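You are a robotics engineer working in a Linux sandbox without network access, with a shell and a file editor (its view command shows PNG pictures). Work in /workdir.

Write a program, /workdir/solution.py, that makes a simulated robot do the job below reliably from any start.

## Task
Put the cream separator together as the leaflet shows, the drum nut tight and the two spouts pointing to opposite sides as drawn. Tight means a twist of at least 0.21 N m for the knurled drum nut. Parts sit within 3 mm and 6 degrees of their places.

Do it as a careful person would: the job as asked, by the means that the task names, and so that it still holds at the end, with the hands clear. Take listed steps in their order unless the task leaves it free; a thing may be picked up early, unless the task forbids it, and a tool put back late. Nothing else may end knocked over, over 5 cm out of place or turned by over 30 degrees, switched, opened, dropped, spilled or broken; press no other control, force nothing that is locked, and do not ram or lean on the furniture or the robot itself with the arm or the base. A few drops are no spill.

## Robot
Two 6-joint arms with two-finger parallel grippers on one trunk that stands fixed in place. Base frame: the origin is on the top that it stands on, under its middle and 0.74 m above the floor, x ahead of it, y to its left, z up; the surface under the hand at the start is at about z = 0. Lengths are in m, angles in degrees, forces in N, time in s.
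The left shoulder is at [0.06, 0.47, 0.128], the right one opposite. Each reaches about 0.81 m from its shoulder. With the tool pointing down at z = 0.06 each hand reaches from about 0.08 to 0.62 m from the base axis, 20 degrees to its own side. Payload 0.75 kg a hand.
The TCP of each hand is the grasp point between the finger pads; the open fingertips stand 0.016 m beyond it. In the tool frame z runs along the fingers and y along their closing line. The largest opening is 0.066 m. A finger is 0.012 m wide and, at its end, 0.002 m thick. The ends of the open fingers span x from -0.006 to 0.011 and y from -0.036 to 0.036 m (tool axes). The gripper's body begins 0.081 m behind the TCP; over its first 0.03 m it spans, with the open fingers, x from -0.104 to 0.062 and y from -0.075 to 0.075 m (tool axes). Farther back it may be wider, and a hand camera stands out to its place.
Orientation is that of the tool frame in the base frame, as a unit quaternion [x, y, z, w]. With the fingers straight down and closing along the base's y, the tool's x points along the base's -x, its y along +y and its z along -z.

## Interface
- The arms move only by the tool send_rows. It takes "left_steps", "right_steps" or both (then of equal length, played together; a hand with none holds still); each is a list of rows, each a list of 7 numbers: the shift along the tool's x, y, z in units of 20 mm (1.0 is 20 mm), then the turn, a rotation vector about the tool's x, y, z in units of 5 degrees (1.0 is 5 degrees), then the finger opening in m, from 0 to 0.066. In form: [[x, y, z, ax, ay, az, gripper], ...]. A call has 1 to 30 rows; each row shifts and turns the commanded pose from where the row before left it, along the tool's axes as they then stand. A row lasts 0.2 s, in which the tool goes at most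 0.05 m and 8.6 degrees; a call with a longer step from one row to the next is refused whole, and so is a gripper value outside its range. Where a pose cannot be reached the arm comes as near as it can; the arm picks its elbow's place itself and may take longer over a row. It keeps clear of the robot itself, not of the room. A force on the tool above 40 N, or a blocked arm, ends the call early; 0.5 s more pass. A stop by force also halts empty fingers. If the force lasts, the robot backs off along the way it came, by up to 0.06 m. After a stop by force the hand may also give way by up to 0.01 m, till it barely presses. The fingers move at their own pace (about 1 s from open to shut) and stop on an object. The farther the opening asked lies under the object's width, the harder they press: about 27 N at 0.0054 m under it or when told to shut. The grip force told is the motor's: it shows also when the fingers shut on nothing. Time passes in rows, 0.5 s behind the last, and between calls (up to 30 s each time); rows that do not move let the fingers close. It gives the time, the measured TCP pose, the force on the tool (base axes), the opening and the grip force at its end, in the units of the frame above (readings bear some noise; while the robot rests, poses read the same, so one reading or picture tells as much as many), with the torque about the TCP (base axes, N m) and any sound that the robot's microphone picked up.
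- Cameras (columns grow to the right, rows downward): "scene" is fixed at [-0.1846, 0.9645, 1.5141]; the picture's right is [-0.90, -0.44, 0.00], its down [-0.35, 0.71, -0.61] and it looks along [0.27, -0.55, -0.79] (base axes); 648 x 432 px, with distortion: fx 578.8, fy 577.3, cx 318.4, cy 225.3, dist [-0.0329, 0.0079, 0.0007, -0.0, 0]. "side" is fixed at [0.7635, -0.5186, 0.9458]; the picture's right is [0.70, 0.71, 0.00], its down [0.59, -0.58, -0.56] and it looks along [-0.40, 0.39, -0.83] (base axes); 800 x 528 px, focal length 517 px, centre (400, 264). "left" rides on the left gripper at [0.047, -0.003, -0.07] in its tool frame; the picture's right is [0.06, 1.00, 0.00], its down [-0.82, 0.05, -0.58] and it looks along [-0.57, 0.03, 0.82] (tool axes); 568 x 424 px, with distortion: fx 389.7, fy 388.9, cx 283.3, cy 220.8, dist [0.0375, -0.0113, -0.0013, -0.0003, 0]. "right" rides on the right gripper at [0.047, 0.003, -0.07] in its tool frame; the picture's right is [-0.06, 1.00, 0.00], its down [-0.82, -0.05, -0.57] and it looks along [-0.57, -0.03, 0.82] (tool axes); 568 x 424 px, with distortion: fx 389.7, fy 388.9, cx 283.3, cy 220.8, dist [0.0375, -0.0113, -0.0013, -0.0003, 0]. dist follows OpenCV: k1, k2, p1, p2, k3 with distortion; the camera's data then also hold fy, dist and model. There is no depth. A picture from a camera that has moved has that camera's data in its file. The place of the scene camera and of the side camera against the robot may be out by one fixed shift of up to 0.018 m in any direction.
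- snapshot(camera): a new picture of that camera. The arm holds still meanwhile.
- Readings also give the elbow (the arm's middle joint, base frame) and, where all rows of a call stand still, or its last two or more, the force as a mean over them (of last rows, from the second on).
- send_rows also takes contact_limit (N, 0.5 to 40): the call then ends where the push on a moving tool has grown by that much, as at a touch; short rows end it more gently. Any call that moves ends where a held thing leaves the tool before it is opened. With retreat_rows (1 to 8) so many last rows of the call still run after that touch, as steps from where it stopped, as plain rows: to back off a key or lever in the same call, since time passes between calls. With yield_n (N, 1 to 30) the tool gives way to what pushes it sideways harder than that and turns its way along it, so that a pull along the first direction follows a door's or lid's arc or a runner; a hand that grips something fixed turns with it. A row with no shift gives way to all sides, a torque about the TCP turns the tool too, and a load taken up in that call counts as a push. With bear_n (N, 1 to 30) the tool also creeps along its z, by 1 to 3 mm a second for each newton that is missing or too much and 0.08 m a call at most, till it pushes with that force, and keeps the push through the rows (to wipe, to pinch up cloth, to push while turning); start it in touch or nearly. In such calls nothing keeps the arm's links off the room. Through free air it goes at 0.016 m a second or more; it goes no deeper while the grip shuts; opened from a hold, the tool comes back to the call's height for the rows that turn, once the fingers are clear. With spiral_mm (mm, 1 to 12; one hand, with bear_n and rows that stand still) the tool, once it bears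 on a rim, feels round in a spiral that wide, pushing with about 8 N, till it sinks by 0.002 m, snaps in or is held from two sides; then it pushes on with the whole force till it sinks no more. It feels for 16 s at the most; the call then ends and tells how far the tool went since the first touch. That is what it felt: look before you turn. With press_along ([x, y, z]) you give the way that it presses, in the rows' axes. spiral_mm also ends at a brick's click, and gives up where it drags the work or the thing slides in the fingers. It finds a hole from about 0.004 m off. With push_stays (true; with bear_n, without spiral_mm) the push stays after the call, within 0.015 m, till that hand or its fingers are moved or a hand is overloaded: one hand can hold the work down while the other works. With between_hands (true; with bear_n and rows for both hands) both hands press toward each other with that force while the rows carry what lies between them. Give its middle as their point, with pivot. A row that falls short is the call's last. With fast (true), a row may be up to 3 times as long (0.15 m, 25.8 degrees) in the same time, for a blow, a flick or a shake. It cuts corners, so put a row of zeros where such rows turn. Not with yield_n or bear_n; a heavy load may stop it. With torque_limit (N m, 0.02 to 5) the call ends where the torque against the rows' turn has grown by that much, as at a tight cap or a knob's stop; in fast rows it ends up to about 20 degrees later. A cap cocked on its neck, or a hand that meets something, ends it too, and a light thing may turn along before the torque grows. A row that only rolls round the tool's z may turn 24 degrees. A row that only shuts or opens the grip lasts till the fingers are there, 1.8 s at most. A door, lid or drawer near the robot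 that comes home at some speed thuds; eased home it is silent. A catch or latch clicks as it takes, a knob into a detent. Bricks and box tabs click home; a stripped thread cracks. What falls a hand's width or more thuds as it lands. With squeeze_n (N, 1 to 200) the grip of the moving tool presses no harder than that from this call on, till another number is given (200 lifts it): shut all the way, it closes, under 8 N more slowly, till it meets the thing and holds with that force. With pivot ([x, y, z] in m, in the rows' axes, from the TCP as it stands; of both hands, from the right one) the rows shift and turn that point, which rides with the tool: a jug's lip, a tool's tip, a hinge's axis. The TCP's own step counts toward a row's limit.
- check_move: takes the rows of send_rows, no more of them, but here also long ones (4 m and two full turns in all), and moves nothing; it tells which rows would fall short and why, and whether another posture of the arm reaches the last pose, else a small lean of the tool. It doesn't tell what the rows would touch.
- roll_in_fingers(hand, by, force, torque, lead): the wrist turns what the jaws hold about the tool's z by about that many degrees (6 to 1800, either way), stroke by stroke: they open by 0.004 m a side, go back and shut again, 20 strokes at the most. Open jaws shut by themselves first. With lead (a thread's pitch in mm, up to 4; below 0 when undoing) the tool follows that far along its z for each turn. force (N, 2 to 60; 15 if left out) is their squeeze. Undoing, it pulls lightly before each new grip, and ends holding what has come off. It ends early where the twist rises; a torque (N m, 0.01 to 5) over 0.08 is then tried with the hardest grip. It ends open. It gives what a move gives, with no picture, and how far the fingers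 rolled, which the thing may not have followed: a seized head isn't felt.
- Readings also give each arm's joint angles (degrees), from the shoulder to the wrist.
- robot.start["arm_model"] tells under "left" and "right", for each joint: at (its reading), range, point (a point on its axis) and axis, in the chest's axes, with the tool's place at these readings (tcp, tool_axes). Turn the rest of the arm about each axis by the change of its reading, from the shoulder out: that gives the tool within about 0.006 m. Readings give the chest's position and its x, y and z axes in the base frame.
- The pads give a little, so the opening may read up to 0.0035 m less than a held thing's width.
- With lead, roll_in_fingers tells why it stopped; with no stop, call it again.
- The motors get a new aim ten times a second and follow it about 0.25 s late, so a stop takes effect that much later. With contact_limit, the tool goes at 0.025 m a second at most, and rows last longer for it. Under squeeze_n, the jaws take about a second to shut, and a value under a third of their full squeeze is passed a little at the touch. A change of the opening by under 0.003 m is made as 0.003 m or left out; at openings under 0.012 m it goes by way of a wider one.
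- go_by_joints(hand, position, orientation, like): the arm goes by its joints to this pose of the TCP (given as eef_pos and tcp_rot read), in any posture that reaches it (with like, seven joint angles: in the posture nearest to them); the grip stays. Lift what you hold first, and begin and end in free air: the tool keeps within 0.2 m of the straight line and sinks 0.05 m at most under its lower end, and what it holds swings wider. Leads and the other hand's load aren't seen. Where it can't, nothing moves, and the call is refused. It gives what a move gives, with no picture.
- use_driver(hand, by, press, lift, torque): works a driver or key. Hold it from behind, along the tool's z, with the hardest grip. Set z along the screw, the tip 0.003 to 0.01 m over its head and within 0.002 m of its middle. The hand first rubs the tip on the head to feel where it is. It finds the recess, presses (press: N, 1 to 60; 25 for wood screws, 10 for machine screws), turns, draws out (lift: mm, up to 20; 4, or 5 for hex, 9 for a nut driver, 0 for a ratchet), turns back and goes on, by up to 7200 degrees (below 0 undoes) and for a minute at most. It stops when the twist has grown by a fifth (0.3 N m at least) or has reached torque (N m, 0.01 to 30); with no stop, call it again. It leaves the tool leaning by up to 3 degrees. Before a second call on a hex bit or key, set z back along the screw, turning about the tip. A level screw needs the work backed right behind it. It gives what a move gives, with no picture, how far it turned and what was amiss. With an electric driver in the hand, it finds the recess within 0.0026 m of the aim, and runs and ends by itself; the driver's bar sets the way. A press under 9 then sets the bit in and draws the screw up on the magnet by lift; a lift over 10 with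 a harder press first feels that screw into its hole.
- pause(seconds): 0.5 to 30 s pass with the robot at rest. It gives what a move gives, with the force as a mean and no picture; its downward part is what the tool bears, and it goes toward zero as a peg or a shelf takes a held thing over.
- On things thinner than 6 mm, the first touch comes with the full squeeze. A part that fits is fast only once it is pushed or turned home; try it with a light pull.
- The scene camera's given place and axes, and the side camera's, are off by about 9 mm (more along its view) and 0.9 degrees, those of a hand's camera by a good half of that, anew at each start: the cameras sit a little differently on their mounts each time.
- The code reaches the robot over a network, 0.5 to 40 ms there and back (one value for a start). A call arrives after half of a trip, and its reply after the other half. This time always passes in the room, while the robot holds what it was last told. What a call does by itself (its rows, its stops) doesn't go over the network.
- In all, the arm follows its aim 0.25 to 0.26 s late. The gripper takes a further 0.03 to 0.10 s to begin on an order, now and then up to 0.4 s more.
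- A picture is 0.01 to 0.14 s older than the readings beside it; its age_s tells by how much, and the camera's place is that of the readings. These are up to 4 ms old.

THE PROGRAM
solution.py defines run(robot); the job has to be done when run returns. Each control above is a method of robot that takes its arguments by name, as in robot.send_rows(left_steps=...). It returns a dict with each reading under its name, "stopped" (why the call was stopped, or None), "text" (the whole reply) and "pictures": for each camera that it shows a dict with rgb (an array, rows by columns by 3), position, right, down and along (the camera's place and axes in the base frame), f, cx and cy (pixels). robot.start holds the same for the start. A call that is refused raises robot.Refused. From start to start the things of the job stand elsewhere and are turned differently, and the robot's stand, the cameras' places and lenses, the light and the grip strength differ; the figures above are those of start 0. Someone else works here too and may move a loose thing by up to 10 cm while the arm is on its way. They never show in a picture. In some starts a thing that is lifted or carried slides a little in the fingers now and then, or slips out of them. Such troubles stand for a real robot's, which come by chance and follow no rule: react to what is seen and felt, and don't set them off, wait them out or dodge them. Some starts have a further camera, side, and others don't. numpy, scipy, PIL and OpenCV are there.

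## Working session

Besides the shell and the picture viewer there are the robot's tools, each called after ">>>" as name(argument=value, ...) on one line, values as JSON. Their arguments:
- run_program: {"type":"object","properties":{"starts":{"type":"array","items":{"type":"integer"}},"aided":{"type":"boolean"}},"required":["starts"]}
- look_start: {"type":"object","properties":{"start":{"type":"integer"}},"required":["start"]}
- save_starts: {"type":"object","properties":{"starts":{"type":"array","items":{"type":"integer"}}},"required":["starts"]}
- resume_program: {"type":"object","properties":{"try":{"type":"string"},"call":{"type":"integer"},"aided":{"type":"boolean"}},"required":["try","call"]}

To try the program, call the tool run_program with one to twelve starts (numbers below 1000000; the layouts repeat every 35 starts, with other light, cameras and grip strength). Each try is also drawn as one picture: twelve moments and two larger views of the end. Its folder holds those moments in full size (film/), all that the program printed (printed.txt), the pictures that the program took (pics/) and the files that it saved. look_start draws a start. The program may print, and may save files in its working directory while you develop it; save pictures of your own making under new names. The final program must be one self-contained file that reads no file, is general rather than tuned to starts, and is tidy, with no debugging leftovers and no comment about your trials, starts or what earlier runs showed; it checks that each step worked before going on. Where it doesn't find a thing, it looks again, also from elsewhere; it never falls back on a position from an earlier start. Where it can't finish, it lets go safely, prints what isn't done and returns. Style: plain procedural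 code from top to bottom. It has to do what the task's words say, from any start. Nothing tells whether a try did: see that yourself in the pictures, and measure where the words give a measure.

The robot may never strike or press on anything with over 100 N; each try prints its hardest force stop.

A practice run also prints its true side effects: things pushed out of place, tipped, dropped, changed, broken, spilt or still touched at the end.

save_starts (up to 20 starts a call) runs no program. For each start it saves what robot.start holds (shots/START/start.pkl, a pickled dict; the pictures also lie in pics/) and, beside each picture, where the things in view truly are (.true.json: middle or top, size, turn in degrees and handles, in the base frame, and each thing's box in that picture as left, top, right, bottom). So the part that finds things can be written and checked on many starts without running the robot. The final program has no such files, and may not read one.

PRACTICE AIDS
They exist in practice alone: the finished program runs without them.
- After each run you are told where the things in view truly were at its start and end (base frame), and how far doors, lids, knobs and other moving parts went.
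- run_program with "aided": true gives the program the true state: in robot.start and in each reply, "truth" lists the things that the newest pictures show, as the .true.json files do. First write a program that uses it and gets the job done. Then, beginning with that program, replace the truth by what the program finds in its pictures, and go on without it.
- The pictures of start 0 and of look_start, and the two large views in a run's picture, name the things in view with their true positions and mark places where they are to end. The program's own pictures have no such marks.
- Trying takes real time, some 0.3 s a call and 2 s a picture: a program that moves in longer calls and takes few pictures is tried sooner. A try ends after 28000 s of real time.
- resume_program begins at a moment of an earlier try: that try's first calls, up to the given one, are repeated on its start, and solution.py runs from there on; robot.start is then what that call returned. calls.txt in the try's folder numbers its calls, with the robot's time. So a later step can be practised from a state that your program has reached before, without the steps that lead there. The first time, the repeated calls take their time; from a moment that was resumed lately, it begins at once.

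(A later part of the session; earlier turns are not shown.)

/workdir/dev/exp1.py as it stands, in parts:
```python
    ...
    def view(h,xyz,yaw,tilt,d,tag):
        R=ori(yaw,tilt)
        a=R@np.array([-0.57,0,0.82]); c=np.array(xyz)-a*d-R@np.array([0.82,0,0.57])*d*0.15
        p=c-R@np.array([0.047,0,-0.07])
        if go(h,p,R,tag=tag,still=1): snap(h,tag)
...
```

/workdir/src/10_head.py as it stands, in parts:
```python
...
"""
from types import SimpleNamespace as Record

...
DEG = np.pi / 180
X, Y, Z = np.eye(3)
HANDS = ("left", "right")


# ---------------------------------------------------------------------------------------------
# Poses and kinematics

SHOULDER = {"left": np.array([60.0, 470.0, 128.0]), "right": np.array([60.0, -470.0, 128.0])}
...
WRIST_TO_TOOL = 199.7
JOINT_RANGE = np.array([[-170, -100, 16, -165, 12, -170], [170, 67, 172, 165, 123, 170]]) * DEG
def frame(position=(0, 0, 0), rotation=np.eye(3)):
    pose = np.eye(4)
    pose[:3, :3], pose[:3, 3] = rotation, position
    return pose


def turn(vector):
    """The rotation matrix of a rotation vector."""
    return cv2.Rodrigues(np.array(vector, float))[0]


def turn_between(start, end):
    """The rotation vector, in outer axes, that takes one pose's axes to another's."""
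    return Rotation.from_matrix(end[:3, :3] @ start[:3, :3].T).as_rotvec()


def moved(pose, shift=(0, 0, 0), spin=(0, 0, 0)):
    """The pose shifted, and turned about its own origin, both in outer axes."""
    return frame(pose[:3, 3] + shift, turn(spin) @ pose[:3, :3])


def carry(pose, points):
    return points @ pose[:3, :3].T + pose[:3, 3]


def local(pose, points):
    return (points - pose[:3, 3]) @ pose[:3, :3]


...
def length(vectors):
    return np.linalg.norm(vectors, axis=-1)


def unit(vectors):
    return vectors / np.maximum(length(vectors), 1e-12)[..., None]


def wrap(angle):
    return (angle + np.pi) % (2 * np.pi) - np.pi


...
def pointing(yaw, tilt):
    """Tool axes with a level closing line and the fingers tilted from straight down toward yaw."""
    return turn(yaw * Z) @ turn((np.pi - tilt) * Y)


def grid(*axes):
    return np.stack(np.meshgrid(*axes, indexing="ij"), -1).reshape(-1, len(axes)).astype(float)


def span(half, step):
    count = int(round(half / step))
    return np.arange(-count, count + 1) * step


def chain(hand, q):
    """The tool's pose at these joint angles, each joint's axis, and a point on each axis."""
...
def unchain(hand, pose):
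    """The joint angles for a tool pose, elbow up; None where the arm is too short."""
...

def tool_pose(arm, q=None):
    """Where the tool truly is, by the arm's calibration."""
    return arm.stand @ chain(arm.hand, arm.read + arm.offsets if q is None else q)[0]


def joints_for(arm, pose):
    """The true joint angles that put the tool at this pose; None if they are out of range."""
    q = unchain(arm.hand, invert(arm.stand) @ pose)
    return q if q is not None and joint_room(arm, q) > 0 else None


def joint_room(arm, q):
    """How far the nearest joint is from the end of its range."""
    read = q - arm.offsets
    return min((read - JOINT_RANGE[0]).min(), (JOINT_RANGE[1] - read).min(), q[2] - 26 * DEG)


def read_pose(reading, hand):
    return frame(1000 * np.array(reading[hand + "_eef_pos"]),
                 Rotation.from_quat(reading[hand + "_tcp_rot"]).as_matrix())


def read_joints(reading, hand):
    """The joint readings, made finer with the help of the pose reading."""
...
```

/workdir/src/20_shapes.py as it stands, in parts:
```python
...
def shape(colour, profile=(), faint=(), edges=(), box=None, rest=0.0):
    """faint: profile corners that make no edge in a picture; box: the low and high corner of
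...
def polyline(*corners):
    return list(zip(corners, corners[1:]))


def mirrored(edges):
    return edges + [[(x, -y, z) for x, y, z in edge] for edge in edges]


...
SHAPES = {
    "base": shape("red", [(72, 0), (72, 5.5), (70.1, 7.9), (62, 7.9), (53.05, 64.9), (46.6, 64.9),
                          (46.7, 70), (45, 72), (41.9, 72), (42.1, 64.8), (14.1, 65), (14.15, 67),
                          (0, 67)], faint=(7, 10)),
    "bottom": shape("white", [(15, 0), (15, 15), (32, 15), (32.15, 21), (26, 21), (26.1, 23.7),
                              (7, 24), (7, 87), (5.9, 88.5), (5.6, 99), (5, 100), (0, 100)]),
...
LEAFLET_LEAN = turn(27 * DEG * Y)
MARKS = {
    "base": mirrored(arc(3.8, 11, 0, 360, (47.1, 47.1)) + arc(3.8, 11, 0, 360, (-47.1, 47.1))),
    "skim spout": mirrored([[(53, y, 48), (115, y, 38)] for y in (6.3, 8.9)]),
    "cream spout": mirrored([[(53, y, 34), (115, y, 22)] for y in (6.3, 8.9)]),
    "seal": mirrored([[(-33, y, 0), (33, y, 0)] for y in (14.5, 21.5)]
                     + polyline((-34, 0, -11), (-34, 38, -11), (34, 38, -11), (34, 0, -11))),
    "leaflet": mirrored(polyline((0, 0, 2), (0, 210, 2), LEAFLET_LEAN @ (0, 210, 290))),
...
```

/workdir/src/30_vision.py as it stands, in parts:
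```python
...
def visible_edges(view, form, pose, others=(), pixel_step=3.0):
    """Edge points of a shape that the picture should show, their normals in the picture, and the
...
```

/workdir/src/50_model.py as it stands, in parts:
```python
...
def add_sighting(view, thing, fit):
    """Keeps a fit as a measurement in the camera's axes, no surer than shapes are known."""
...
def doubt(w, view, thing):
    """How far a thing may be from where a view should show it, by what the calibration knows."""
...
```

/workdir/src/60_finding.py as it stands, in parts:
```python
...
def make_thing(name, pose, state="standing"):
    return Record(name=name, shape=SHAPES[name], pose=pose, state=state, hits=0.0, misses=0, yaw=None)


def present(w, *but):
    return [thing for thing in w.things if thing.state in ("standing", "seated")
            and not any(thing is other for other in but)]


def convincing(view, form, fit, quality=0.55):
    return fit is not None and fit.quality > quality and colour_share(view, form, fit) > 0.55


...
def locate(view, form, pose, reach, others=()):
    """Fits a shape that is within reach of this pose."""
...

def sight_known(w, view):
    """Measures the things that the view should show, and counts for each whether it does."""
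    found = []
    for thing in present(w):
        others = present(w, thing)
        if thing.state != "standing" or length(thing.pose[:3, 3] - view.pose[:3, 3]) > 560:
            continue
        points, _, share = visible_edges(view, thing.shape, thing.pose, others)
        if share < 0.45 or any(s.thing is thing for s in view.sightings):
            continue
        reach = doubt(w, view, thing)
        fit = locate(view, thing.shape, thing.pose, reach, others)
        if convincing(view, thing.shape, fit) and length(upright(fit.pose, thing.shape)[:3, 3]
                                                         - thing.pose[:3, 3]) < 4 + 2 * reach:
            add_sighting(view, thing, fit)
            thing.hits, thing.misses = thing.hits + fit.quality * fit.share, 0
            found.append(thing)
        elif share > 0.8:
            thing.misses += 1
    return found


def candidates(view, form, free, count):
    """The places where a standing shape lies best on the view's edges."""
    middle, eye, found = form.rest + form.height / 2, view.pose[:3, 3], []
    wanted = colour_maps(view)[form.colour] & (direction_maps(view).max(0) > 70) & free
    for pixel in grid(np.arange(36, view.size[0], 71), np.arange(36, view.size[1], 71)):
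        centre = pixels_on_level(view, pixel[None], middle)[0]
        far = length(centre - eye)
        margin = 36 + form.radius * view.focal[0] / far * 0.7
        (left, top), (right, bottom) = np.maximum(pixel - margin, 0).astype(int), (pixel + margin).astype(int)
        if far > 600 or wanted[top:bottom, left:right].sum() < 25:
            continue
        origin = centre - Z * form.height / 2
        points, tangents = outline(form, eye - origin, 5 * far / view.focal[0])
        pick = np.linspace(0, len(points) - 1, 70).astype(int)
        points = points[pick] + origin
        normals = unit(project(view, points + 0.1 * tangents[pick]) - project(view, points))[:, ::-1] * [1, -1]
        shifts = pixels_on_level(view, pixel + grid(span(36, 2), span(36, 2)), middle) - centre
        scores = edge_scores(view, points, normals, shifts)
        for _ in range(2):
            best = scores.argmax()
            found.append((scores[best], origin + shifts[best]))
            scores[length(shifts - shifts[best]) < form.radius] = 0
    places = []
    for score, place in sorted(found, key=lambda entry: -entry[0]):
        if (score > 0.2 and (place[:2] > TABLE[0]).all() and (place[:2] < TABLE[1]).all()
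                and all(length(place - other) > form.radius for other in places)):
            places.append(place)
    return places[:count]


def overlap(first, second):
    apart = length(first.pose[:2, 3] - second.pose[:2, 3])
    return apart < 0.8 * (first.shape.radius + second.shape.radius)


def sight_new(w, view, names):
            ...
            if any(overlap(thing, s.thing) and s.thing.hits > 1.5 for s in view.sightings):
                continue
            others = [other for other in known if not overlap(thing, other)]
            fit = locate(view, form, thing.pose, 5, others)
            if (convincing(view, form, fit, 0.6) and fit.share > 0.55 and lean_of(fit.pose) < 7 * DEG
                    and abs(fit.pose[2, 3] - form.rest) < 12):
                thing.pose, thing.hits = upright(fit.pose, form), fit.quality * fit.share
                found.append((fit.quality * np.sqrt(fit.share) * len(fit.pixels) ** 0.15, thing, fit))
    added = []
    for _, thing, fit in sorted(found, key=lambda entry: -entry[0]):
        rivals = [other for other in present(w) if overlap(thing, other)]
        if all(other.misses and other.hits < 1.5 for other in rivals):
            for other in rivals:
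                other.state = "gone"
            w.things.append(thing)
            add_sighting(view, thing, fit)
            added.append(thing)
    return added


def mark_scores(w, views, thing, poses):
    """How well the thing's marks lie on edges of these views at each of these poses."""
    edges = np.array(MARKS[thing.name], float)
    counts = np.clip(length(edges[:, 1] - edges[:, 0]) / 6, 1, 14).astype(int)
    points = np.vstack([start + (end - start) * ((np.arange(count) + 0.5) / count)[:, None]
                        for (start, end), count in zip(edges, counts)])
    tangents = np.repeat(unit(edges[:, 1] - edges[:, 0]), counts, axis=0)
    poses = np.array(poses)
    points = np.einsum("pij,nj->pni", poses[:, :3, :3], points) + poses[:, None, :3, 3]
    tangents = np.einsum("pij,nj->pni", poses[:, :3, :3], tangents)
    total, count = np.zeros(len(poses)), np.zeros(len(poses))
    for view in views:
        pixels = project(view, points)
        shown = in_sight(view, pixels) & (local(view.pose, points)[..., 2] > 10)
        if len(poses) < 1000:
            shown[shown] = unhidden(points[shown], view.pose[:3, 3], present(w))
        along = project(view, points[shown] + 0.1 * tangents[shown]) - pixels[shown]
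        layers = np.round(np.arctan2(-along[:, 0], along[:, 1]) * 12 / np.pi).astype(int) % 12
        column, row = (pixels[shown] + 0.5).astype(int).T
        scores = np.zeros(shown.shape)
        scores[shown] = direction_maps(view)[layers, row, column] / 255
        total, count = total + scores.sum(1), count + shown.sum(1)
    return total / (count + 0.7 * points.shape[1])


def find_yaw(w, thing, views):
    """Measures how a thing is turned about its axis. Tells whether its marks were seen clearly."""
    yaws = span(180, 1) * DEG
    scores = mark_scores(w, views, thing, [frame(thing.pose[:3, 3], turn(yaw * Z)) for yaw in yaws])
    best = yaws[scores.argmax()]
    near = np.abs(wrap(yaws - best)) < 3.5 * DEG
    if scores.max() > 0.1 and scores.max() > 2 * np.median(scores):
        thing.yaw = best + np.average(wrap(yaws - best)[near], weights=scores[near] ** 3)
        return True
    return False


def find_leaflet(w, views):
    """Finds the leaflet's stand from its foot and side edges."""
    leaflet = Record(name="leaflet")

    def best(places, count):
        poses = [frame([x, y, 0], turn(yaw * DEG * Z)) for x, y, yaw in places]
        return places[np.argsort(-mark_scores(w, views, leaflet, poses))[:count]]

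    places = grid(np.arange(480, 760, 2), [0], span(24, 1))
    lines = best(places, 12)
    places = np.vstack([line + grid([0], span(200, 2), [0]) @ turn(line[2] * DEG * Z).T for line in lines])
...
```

```bash
cd /workdir; python - <<'EOF'
p='src/20_shapes.py'; s=open(p).read()
s=s.replace('''    "seal": mirrored([[(-33, y, 0), (33, y, 0)] for y in (14.5, 21.5)]
                     + polyline((-34, 0, -11), (-34, 38, -11), (34, 38, -11), (34, 0, -11))),''','''    "seal": mirrored([[(-33, y, 0), (33, y, 0)] for y in (14.5, 21.7)]
                     + polyline((-36, 0, -10), (-36, 40, -10), (36, 40, -10), (36, 0, -10))),''')
open(p,'w').write(s)
p='src/10_head.py'; s=open(p).read()
s=s.replace('''from types import''','''import re
from types import''')
s=s.replace('''HANDS = ("left", "right")
''','''HANDS = ("left", "right")


class Mishap(Exception):
    """Something did not go as meant; the step in hand is begun again."""
''')
s=s.replace('''def carry(pose, points):''','''def raised(pose, height):
    return moved(pose, height * Z)


def turned_about(pose, centre, spin):
    return frame(centre, turn(spin)) @ frame(-centre) @ pose


def carry(pose, points):''')
s=s.replace('''def tool_pose(arm, q=None):
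    """Where the tool truly is, by the arm's calibration."""
    return arm.stand @ chain(arm.hand, arm.read + arm.offsets if q is None else q)[0]
''','''def true_joints(arm):
    return arm.read + arm.offsets


def tool_pose(arm, q=None):
    """Where the tool truly is, by the arm's calibration."""
    return arm.stand @ chain(arm.hand, true_joints(arm) if q is None else q)[0]
''')
s=s.replace('''    return min((read - JOINT_RANGE[0]).min(), (JOINT_RANGE[1] - read).min(), q[2] - 26 * DEG)''','''    return min((read - JOINT_RANGE[0]).min(), (JOINT_RANGE[1] - read).min(), q[2] - 24 * DEG, read[2] - 22 * DEG)''')
open(p,'w').write(s)
EOF
cat > src/35_room.py <<'EOF'


# ---------------------------------------------------------------------------------------------
# Keeping clear of things

TIPS = np.array([3.9, 0.0, 16.0])      # the middle between the fingertips, in the tool's frame
FAR = 40.0                             # wider gaps all count the same
HAND_BOXES = np.array([[(-22, -76, -108), (24, 76, -81)], [(24, -12, -92), (64, 12, -66)],
                       [(-106, -32, -145), (-22, 32, -83)], [(-40, -35, -230), (35, 35, -108)]], float)


def box_points(box, step=16):
    points = grid(*[np.linspace(low, high, int((high - low) / step) + 2) for low, high in box.T])
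    return points[((points == box[0]) | (points == box[1])).any(1)]


def hand_points(opening, tips=True):
    """Points all over the hand, in the tool's frame."""
    points = [box_points(box) for box in HAND_BOXES]
    for back in (0, 6) * tips + (12, 18, 25, 33, 42, 52, 62, 74, 86):
        flare = min(back, 60)
        across = np.linspace(-1 - 0.37 * flare, 8.8 + 0.2 * flare + 10 * (back > 50), 3 + back // 25)
        faces = opening / 2 + np.array([0.1 * flare, 1.5 + 0.433 * flare])
        points.append(grid(across, np.r_[faces, -faces], [TIPS[2] - back]))
    return np.vstack(points)


def shape_points(form):
    """Points all over a shape, in its own frame."""
    points = [] if form.box is None else [box_points(form.box, 12)]
    for start, end in zip(form.profile, form.profile[1:]):
        for r, z in np.linspace(start, end, int(length(end - start) / 15) + 1, endpoint=False):
            angles = np.linspace(0, 2 * np.pi, int(r / 2.2) + 5)
            points.append(np.c_[r * np.cos(angles), r * np.sin(angles), np.full(len(angles), z)])
    return np.vstack(points)


def load_points(arm):
    """Points all over the hand and what it holds."""
    points = hand_points(arm.width if arm.held else max(arm.opening, arm.width))
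    return np.vstack([points, carry(arm.hold, shape_points(arm.held.shape))]) if arm.held else points


def gaps_to(thing, points):
    """How far each point is from a thing."""
    form, own = thing.shape, local(thing.pose, points)
    gaps = np.full(points.shape[:-1], FAR)
    if len(form.profile):
        if form.distances is None:
            corners = np.vstack([form.profile, [form.profile[-1, 0], form.profile[0, 1]]]) + [0, FAR]
            free = np.ones((int(2 * (form.height + 2 * FAR)), int(2 * (form.radius + FAR))), np.uint8)
            cv2.fillPoly(free, [np.round(2 * corners).astype(np.int32)], 0)
            form.distances = cv2.distanceTransform(free, cv2.DIST_L2, 5) / 2
        rows, columns = form.distances.shape
        gaps = form.distances[np.clip(2 * (own[..., 2] + FAR) + 0.5, 0, rows - 1).astype(int),
                              np.minimum(2 * np.hypot(own[..., 0], own[..., 1]) + 0.5, columns - 1).astype(int)]
    if form.box is not None:
        gaps = np.minimum(gaps, length(own - np.clip(own, *form.box)))
    return gaps


def present(w, *but):
    return [thing for thing in w.things if thing.state != "gone" and not any(thing is other for other in but)]


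def room(w, arm, path, cloud, *but):
    """For each of these joint angles, the narrowest gap between the arm and what is around it."""
    points = []
    for q in path:
        tool, axes, joints = chain(arm.hand, q)
        sides = 35 * np.array([axes[2], np.cross(axes[2], axes[3])])
        forearm = np.linspace(joints[2], joints[3], 11)[:, None] + np.vstack([sides, -sides])
        points.append(carry(arm.stand, np.vstack([carry(tool, cloud), forearm.reshape(-1, 3)])))
    points = np.array(points)
    low, high = points.min((0, 1)), points.max((0, 1))
    gaps = np.minimum(points[..., 2].min(1) - w.floor, FAR)
    for thing in present(w, arm.held, *but) + w.fixtures:
        form = thing.shape
        middle = carry(thing.pose, Z * form.height / 2)
        if form.box is not None or (length(middle - np.clip(middle, low, high))
                                    < np.hypot(form.radius, form.height / 2) + FAR):
            gaps = np.minimum(gaps, gaps_to(thing, points).min(1))
    return gaps
EOF
cat > src/40_motion.py <<'EOF'


# ---------------------------------------------------------------------------------------------
# Moving the soft arms

WIDE = 66.0
SAG = np.array([0, -0.22, -0.11, -1.0, -0.7, 0]) * DEG        # per N m of weight on the joint
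FRICTION = np.array([0.17, 0.49, 0.82, 0.16, 0.33, 0.23]) * DEG
FRICTION_PER_LOAD = np.array([0, 0.1, -0.09, 0, 0, 0]) * DEG
LEAST_MOVE = np.array([0.05, 0.06, 0.06, 0.1, 0.08, 0.1]) * DEG   # a joint sticks on anything less
ROW_SHIFT, ROW_TURN = 48.0, 8.3 * DEG
MARGIN = 20.0                                                 # the gap that is kept on the way


def make_arm(hand):
    return Record(hand=hand, read=None, width=WIDE, opening=WIDE, command=None, lost=True,
                  trail=np.zeros((2, 6)), errors=np.zeros(17), offsets=np.zeros(6), stand=np.eye(4),
                  told_mount=None, seen_mount=None, mount=None, blank=None, held=None, hold=None)


def take_reading(w, reading):
    for hand, arm in w.arms.items():
        arm.read = read_joints(reading, hand)
        arm.width = 1000 * reading[hand + "_gripper_width"]
    return reading


def trailing(arm, q):
    """How far each joint's aim has to be ahead of the joint to move it backward and forward."""
    pose, axes, points = chain(arm.hand, q)
    shoulder, elbow, wrist = points[1:4]
    centres = np.array([(shoulder + elbow) / 2, (elbow + wrist) / 2, wrist + 80 * pose[:3, 2]])
    masses = np.array([0.8, 0.7, 0.8]) * (np.arange(3) >= np.array([[3], [0], [1], [2], [2], [3]]))
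    levers = np.einsum("jm,jmk->jk", masses, centres - points[:, None]) / 1000
    load = (np.cross(levers, -9.81 * Z) * axes).sum(1)
    friction = FRICTION + FRICTION_PER_LOAD * np.abs(load)
    return SAG * load + np.array([-friction, friction]) + arm.trail


def renew_aim(w, arm):
    """In free air, sets the arm's aim outright, since after a stop it is known only roughly."""
    try:
        take_reading(w, w.robot.go_by_joints(
            hand=arm.hand, position=(arm.command[:3, 3] / 1000).tolist(),
            orientation=Rotation.from_matrix(arm.command[:3, :3]).as_quat().tolist()))
        arm.lost = False
    except w.robot.Refused:
        pass


def send_poses(w, arm, poses, **options):
    """Sends the arm's aim through these poses. Tells whether a limit that was asked for stopped it."""
    rows, aims = [], [arm.command]
    for pose in poses:
        shift, spin = pose[:3, 3] - aims[-1][:3, 3], turn_between(aims[-1], pose)
        count = int(max(length(shift) / ROW_SHIFT, length(spin) / ROW_TURN)) + 1
        for _ in range(count):
            axes = aims[-1][:3, :3]
            rows.append(np.r_[shift @ axes / 20 / count, spin @ axes / (5 * DEG) / count,
                              arm.opening / 1000].round(9).tolist())
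            aims.append(moved(aims[-1], shift / count, spin / count))
    for first in range(0, len(rows), 30):
        reading = take_reading(w, w.robot.send_rows(**{arm.hand + "_steps": rows[first:first + 30]}, **options))
        if reading["stopped"]:
            arm.command, arm.lost = read_pose(reading, arm.hand), True
            if "row's line" in reading["stopped"]:
                row = min(first + int(re.search(r"row (\d+)", reading["stopped"])[1]), len(rows))
                way = unit(aims[row][:3, 3] - aims[max(row - 2, 0)][:3, 3])
                arm.command = moved(aims[row], way * (way @ (arm.command[:3, 3] - aims[row][:3, 3])))
            if "as was asked" not in reading["stopped"]:
                raise Mishap(reading["stopped"])
            return True
    arm.command = aims[-1]
    return False


def drive(w, arm, path, free=True, **options):
    """Takes the arm through these true joint angles, aiming ahead by what each joint trails.
    In free air it learns from where the arm ends. Tells whether a limit stopped it."""
    before, anchor, side, aims = arm.read, arm.read, np.zeros(6), []
    for q in path:
        goal = q - arm.offsets
        going = np.abs(goal - anchor) > LEAST_MOVE
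        side, anchor = np.where(going, np.sign(goal - anchor), side), np.where(going, goal, anchor)
        back, forth = trailing(arm, goal)
        aims.append(goal + (forth + back) / 2 + side * (forth - back) / 2)
    stopped = send_poses(w, arm, [chain(arm.hand, aim)[0] for aim in aims + aims[-1:]], **options)
    if free and not stopped and not arm.lost:
        miss = np.clip(goal - arm.read, -DEG, DEG) * np.abs(side)
        far = np.abs(goal - before).max() > 10 * DEG
        arm.trail += np.where([side < 0, side > 0], 0.6, 0.3 if far else 0.0) * miss
    return stopped


def set_fingers(w, arm, opening, squeeze=200):
    arm.opening = opening
    send_poses(w, arm, [arm.command], squeeze_n=squeeze)


def eased(count):
    """Shares of a way for so many rows, with a soft start and end."""
    speeds = np.minimum(np.minimum(np.arange(count) + 0.7, np.arange(count)[::-1] + 0.35), 2)
    return np.cumsum(speeds) / speeds.sum()


def joint_path(arm, start, end):
    """Joint angles from start to end, moving all joints evenly."""
    poses = [tool_pose(arm, q) for q in np.linspace(start, end, 4)]
    far = sum(max(length(b[:3, 3] - a[:3, 3]) / 36, length(turn_between(a, b)) / (7.4 * DEG))
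              for a, b in zip(poses, poses[1:]))
    return [start + (end - start) * share for share in eased(int(far + 2.5))]


def straight_path(arm, start, end, pace):
    """Joint angles along the straight line between two tool poses, at so many mm a row."""
    shift, spin = end[:3, 3] - start[:3, 3], turn_between(start, end)
    far = max(length(shift) / pace, length(spin) / (5 * DEG))
    path = [joints_for(arm, moved(start, shift * share, spin * share)) for share in eased(int(far + 2.2))]
    if any(q is None for q in path):
        raise Mishap("a place is out of reach")
    return path


def glide(w, arm, pose, pace=12.0, free=True, **options):
    """Moves the tool straight to a pose."""
    return drive(w, arm, straight_path(arm, tool_pose(arm), pose, pace), free, **options)


def run_up(arm, pose, point, height):
    """A pose above this one from which all joints come to it in motion, so that none sticks.
    The given point of the tool comes straight down."""
    centre = carry(pose, point)
    outward = unit((centre - SHOULDER[arm.hand]) * [1, 1, 0])
    return raised(turned_about(pose, centre, 1.2 * DEG * outward), height)


def settle(w, arm, pose, point, across, up, tries=5):
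    """Comes down to a pose again and again, until a point of the tool is near enough to its place."""
    for attempt in range(tries):
        miss = carry(pose, point) - carry(tool_pose(arm), point)
        if length(miss[:2]) < across * (1 + 0.12 * attempt) and abs(miss[2]) < up:
            return
        start = run_up(arm, pose, point, 9)
        drive(w, arm, straight_path(arm, tool_pose(arm), start, 12) + straight_path(arm, start, pose, 3.5))


def lifted(arm, q, height, reach):
    """Joint angles with the tool at least this high and the wrist at most this far out."""
    pose = chain(arm.hand, q)[0]
    pose[2, 3] = max(pose[2, 3], height)
    wrist = pose[:3, 3] - WRIST_TO_TOOL * pose[:3, 2] - SHOULDER[arm.hand]
    reach = min(reach, np.sqrt(max(588 ** 2 - wrist[2] ** 2, 100)))
    pose[:2, 3] -= unit(wrist[:2]) * max(length(wrist[:2]) - reach, 0)
    q = unchain(arm.hand, pose)
    return np.clip(q, *(JOINT_RANGE + arm.offsets + np.array([[3], [-3]]) * DEG))


def travel(w, arm, pose):
    """Takes the tool to a pose by the shortest way that keeps clear of everything."""
    if arm.lost:
        renew_aim(w, arm)
    start, goal, cloud = true_joints(arm), joints_for(arm, pose), load_points(arm)
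    if goal is None:
        raise Mishap("a place is out of reach")
    ways = [[start, goal]]
    for height, reach in grid((110, 160, 210, 260, 320, 380), (600, 400, 280)):
        up, over = lifted(arm, start, height, 600), lifted(arm, goal, height, 600)
        inner = [lifted(arm, q, height, reach) for q in (start, goal)]
        ways += [[start, inner[0], goal], [start, inner[1], goal], [start, *inner, goal],
                 [start, up, *inner, over, goal]]
    paths = [[q for a, b in zip(way, way[1:]) if np.abs(b - a).max() > 0.5 * DEG or b is goal
              for q in joint_path(arm, a, b)] for way in ways]
    ends, best = room(w, arm, [start, goal], cloud), (-np.inf, None)
    for path in sorted(paths, key=len):
        places = np.array([tool_pose(arm, q)[:3, 3] for q in [start] + path])
        wanted = np.minimum(0.7 * ends[0] + 0.2 * length(places[1:] - places[0]),
                            0.7 * ends[1] + 0.2 * length(places[1:] - places[-1]))
        share = (room(w, arm, path, cloud) / np.clip(wanted, 1, MARGIN)).min()
        best = max(best, (share, path), key=lambda entry: entry[0])
        if share >= 1:
            break
    if best[0] < 0.4:
        raise Mishap("there is no clear way")
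    drive(w, arm, best[1])


def around_shoulder(arm, bearing, reach, height, yaw=0.0, tilt=0.0):
    return frame(SHOULDER[arm.hand] * [1, 1, 0] + turn(bearing * Z) @ [reach, 0, height],
                 pointing(bearing + yaw, tilt))


def park(w, arm):
    travel(w, arm, around_shoulder(arm, 0, 260, 260))


def take_turn(w, arm):
    """Makes this the arm that works; the other one waits at its own side."""
    if w.working is not None and w.working is not arm:
        park(w, w.working)
    w.working = arm
    return arm
EOF
python - <<'EOF'
p='/workdir/src/60_finding.py'; s=open(p).read()
a=s.index('def present'); b=s.index('def convincing'); s=s[:a]+s[b:]
s=s.replace('''    return Record(name=name, shape=SHAPES[name], pose=pose, state=state, hits=0.0, misses=0, yaw=None)''','''    return Record(name=name, shape=SHAPES[name], pose=pose, state=state, hits=0.0, misses=0, turned=False)''')
a=s.index('def sight_known'); b=s.index('def candidates')
s=s[:a]+'''def sight_known(w, view):
    """Measures the things that the view should show, and counts for each whether it does."""
    for thing in present(w):
        if (thing.state == "held" or length(thing.pose[:3, 3] - view.pose[:3, 3]) > 560
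                or sighting_of(view, thing)):
            continue
        others = present(w, thing)
        share = visible_edges(view, thing.shape, thing.pose, others)[2]
        if share < 0.45:
            continue
        reach = doubt(w, view, thing)
        fit = locate(view, thing.shape, thing.pose, reach, others)
        if convincing(view, thing.shape, fit) and length((fit.pose - thing.pose)[:2, 3]) < 4 + 2 * reach:
            add_sighting(view, thing, fit)
            thing.hits, thing.misses = thing.hits + fit.quality * fit.share, 0
        elif share > 0.8:
            thing.misses += 1


def sighting_of(view, thing):
    return next((sighting for sighting in view.sightings if sighting.thing is thing), None)


'''+s[b:]
s=s.replace('''            add_sighting(view, thing, fit)
            added.append(thing)
    return added
''','''            add_sighting(view, thing, fit)
''').replace('''    added = []
''','')
s=s.replace('''        rivals = [other for other in present(w) if overlap(thing, other)]''','''        rivals = [other for other in present(w) if other.state != "held" and overlap(thing, other)]''')
s=s.replace('''def mark_scores(w, views, thing, poses):
    """How well the thing's marks lie on edges of these views at each of these poses."""
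    edges = np.array(MARKS[thing.name], float)''','''def mark_scores(w, views, name, poses):
    """How well a thing's marks lie on edges of these views at each of these poses."""
    edges = np.array(MARKS[name], float)''')
a=s.index('def find_yaw')
s=s[:a]+'''def find_yaw(w, thing, views):
    """Measures how a thing is turned about its axis, if its marks are seen clearly."""
    yaws = span(45 if thing.name == "base" else 180, 1) * DEG
    scores = mark_scores(w, views, thing.name, [frame(thing.pose[:3, 3], turn(yaw * Z)) for yaw in yaws])
    best = yaws[scores.argmax()]
    near = np.abs(wrap(yaws - best)) < 3.5 * DEG
    if scores.max() > 0.1 and scores.max() > 2 * np.median(scores):
        yaw = best + np.average(wrap(yaws - best)[near], weights=scores[near] ** 3)
        thing.pose[:3, :3], thing.turned = turn(yaw * Z), True


def find_leaflet(w, views):
    """Finds the leaflet's stand from its foot and side edges."""
    def best(places, count):
        poses = [frame([x, y, 0], turn(yaw * DEG * Z)) for x, y, yaw in places]
        return places[np.argsort(-mark_scores(w, views, "leaflet", poses))[:count]]

    lines = best(grid(np.arange(480, 760, 2), [0], span(24, 1)), 12)
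    places = np.vstack([line + grid([0], span(200, 2), [0]) @ turn(line[2] * DEG * Z).T for line in lines])
    x, y, yaw = best(places, 1)[0]
    return make_thing("leaflet", frame([x, y, 0], turn(yaw * DEG * Z) @ LEAFLET_LEAN))
'''
open(p,'w').write(s)
EOF
```

```text
(no output)
```

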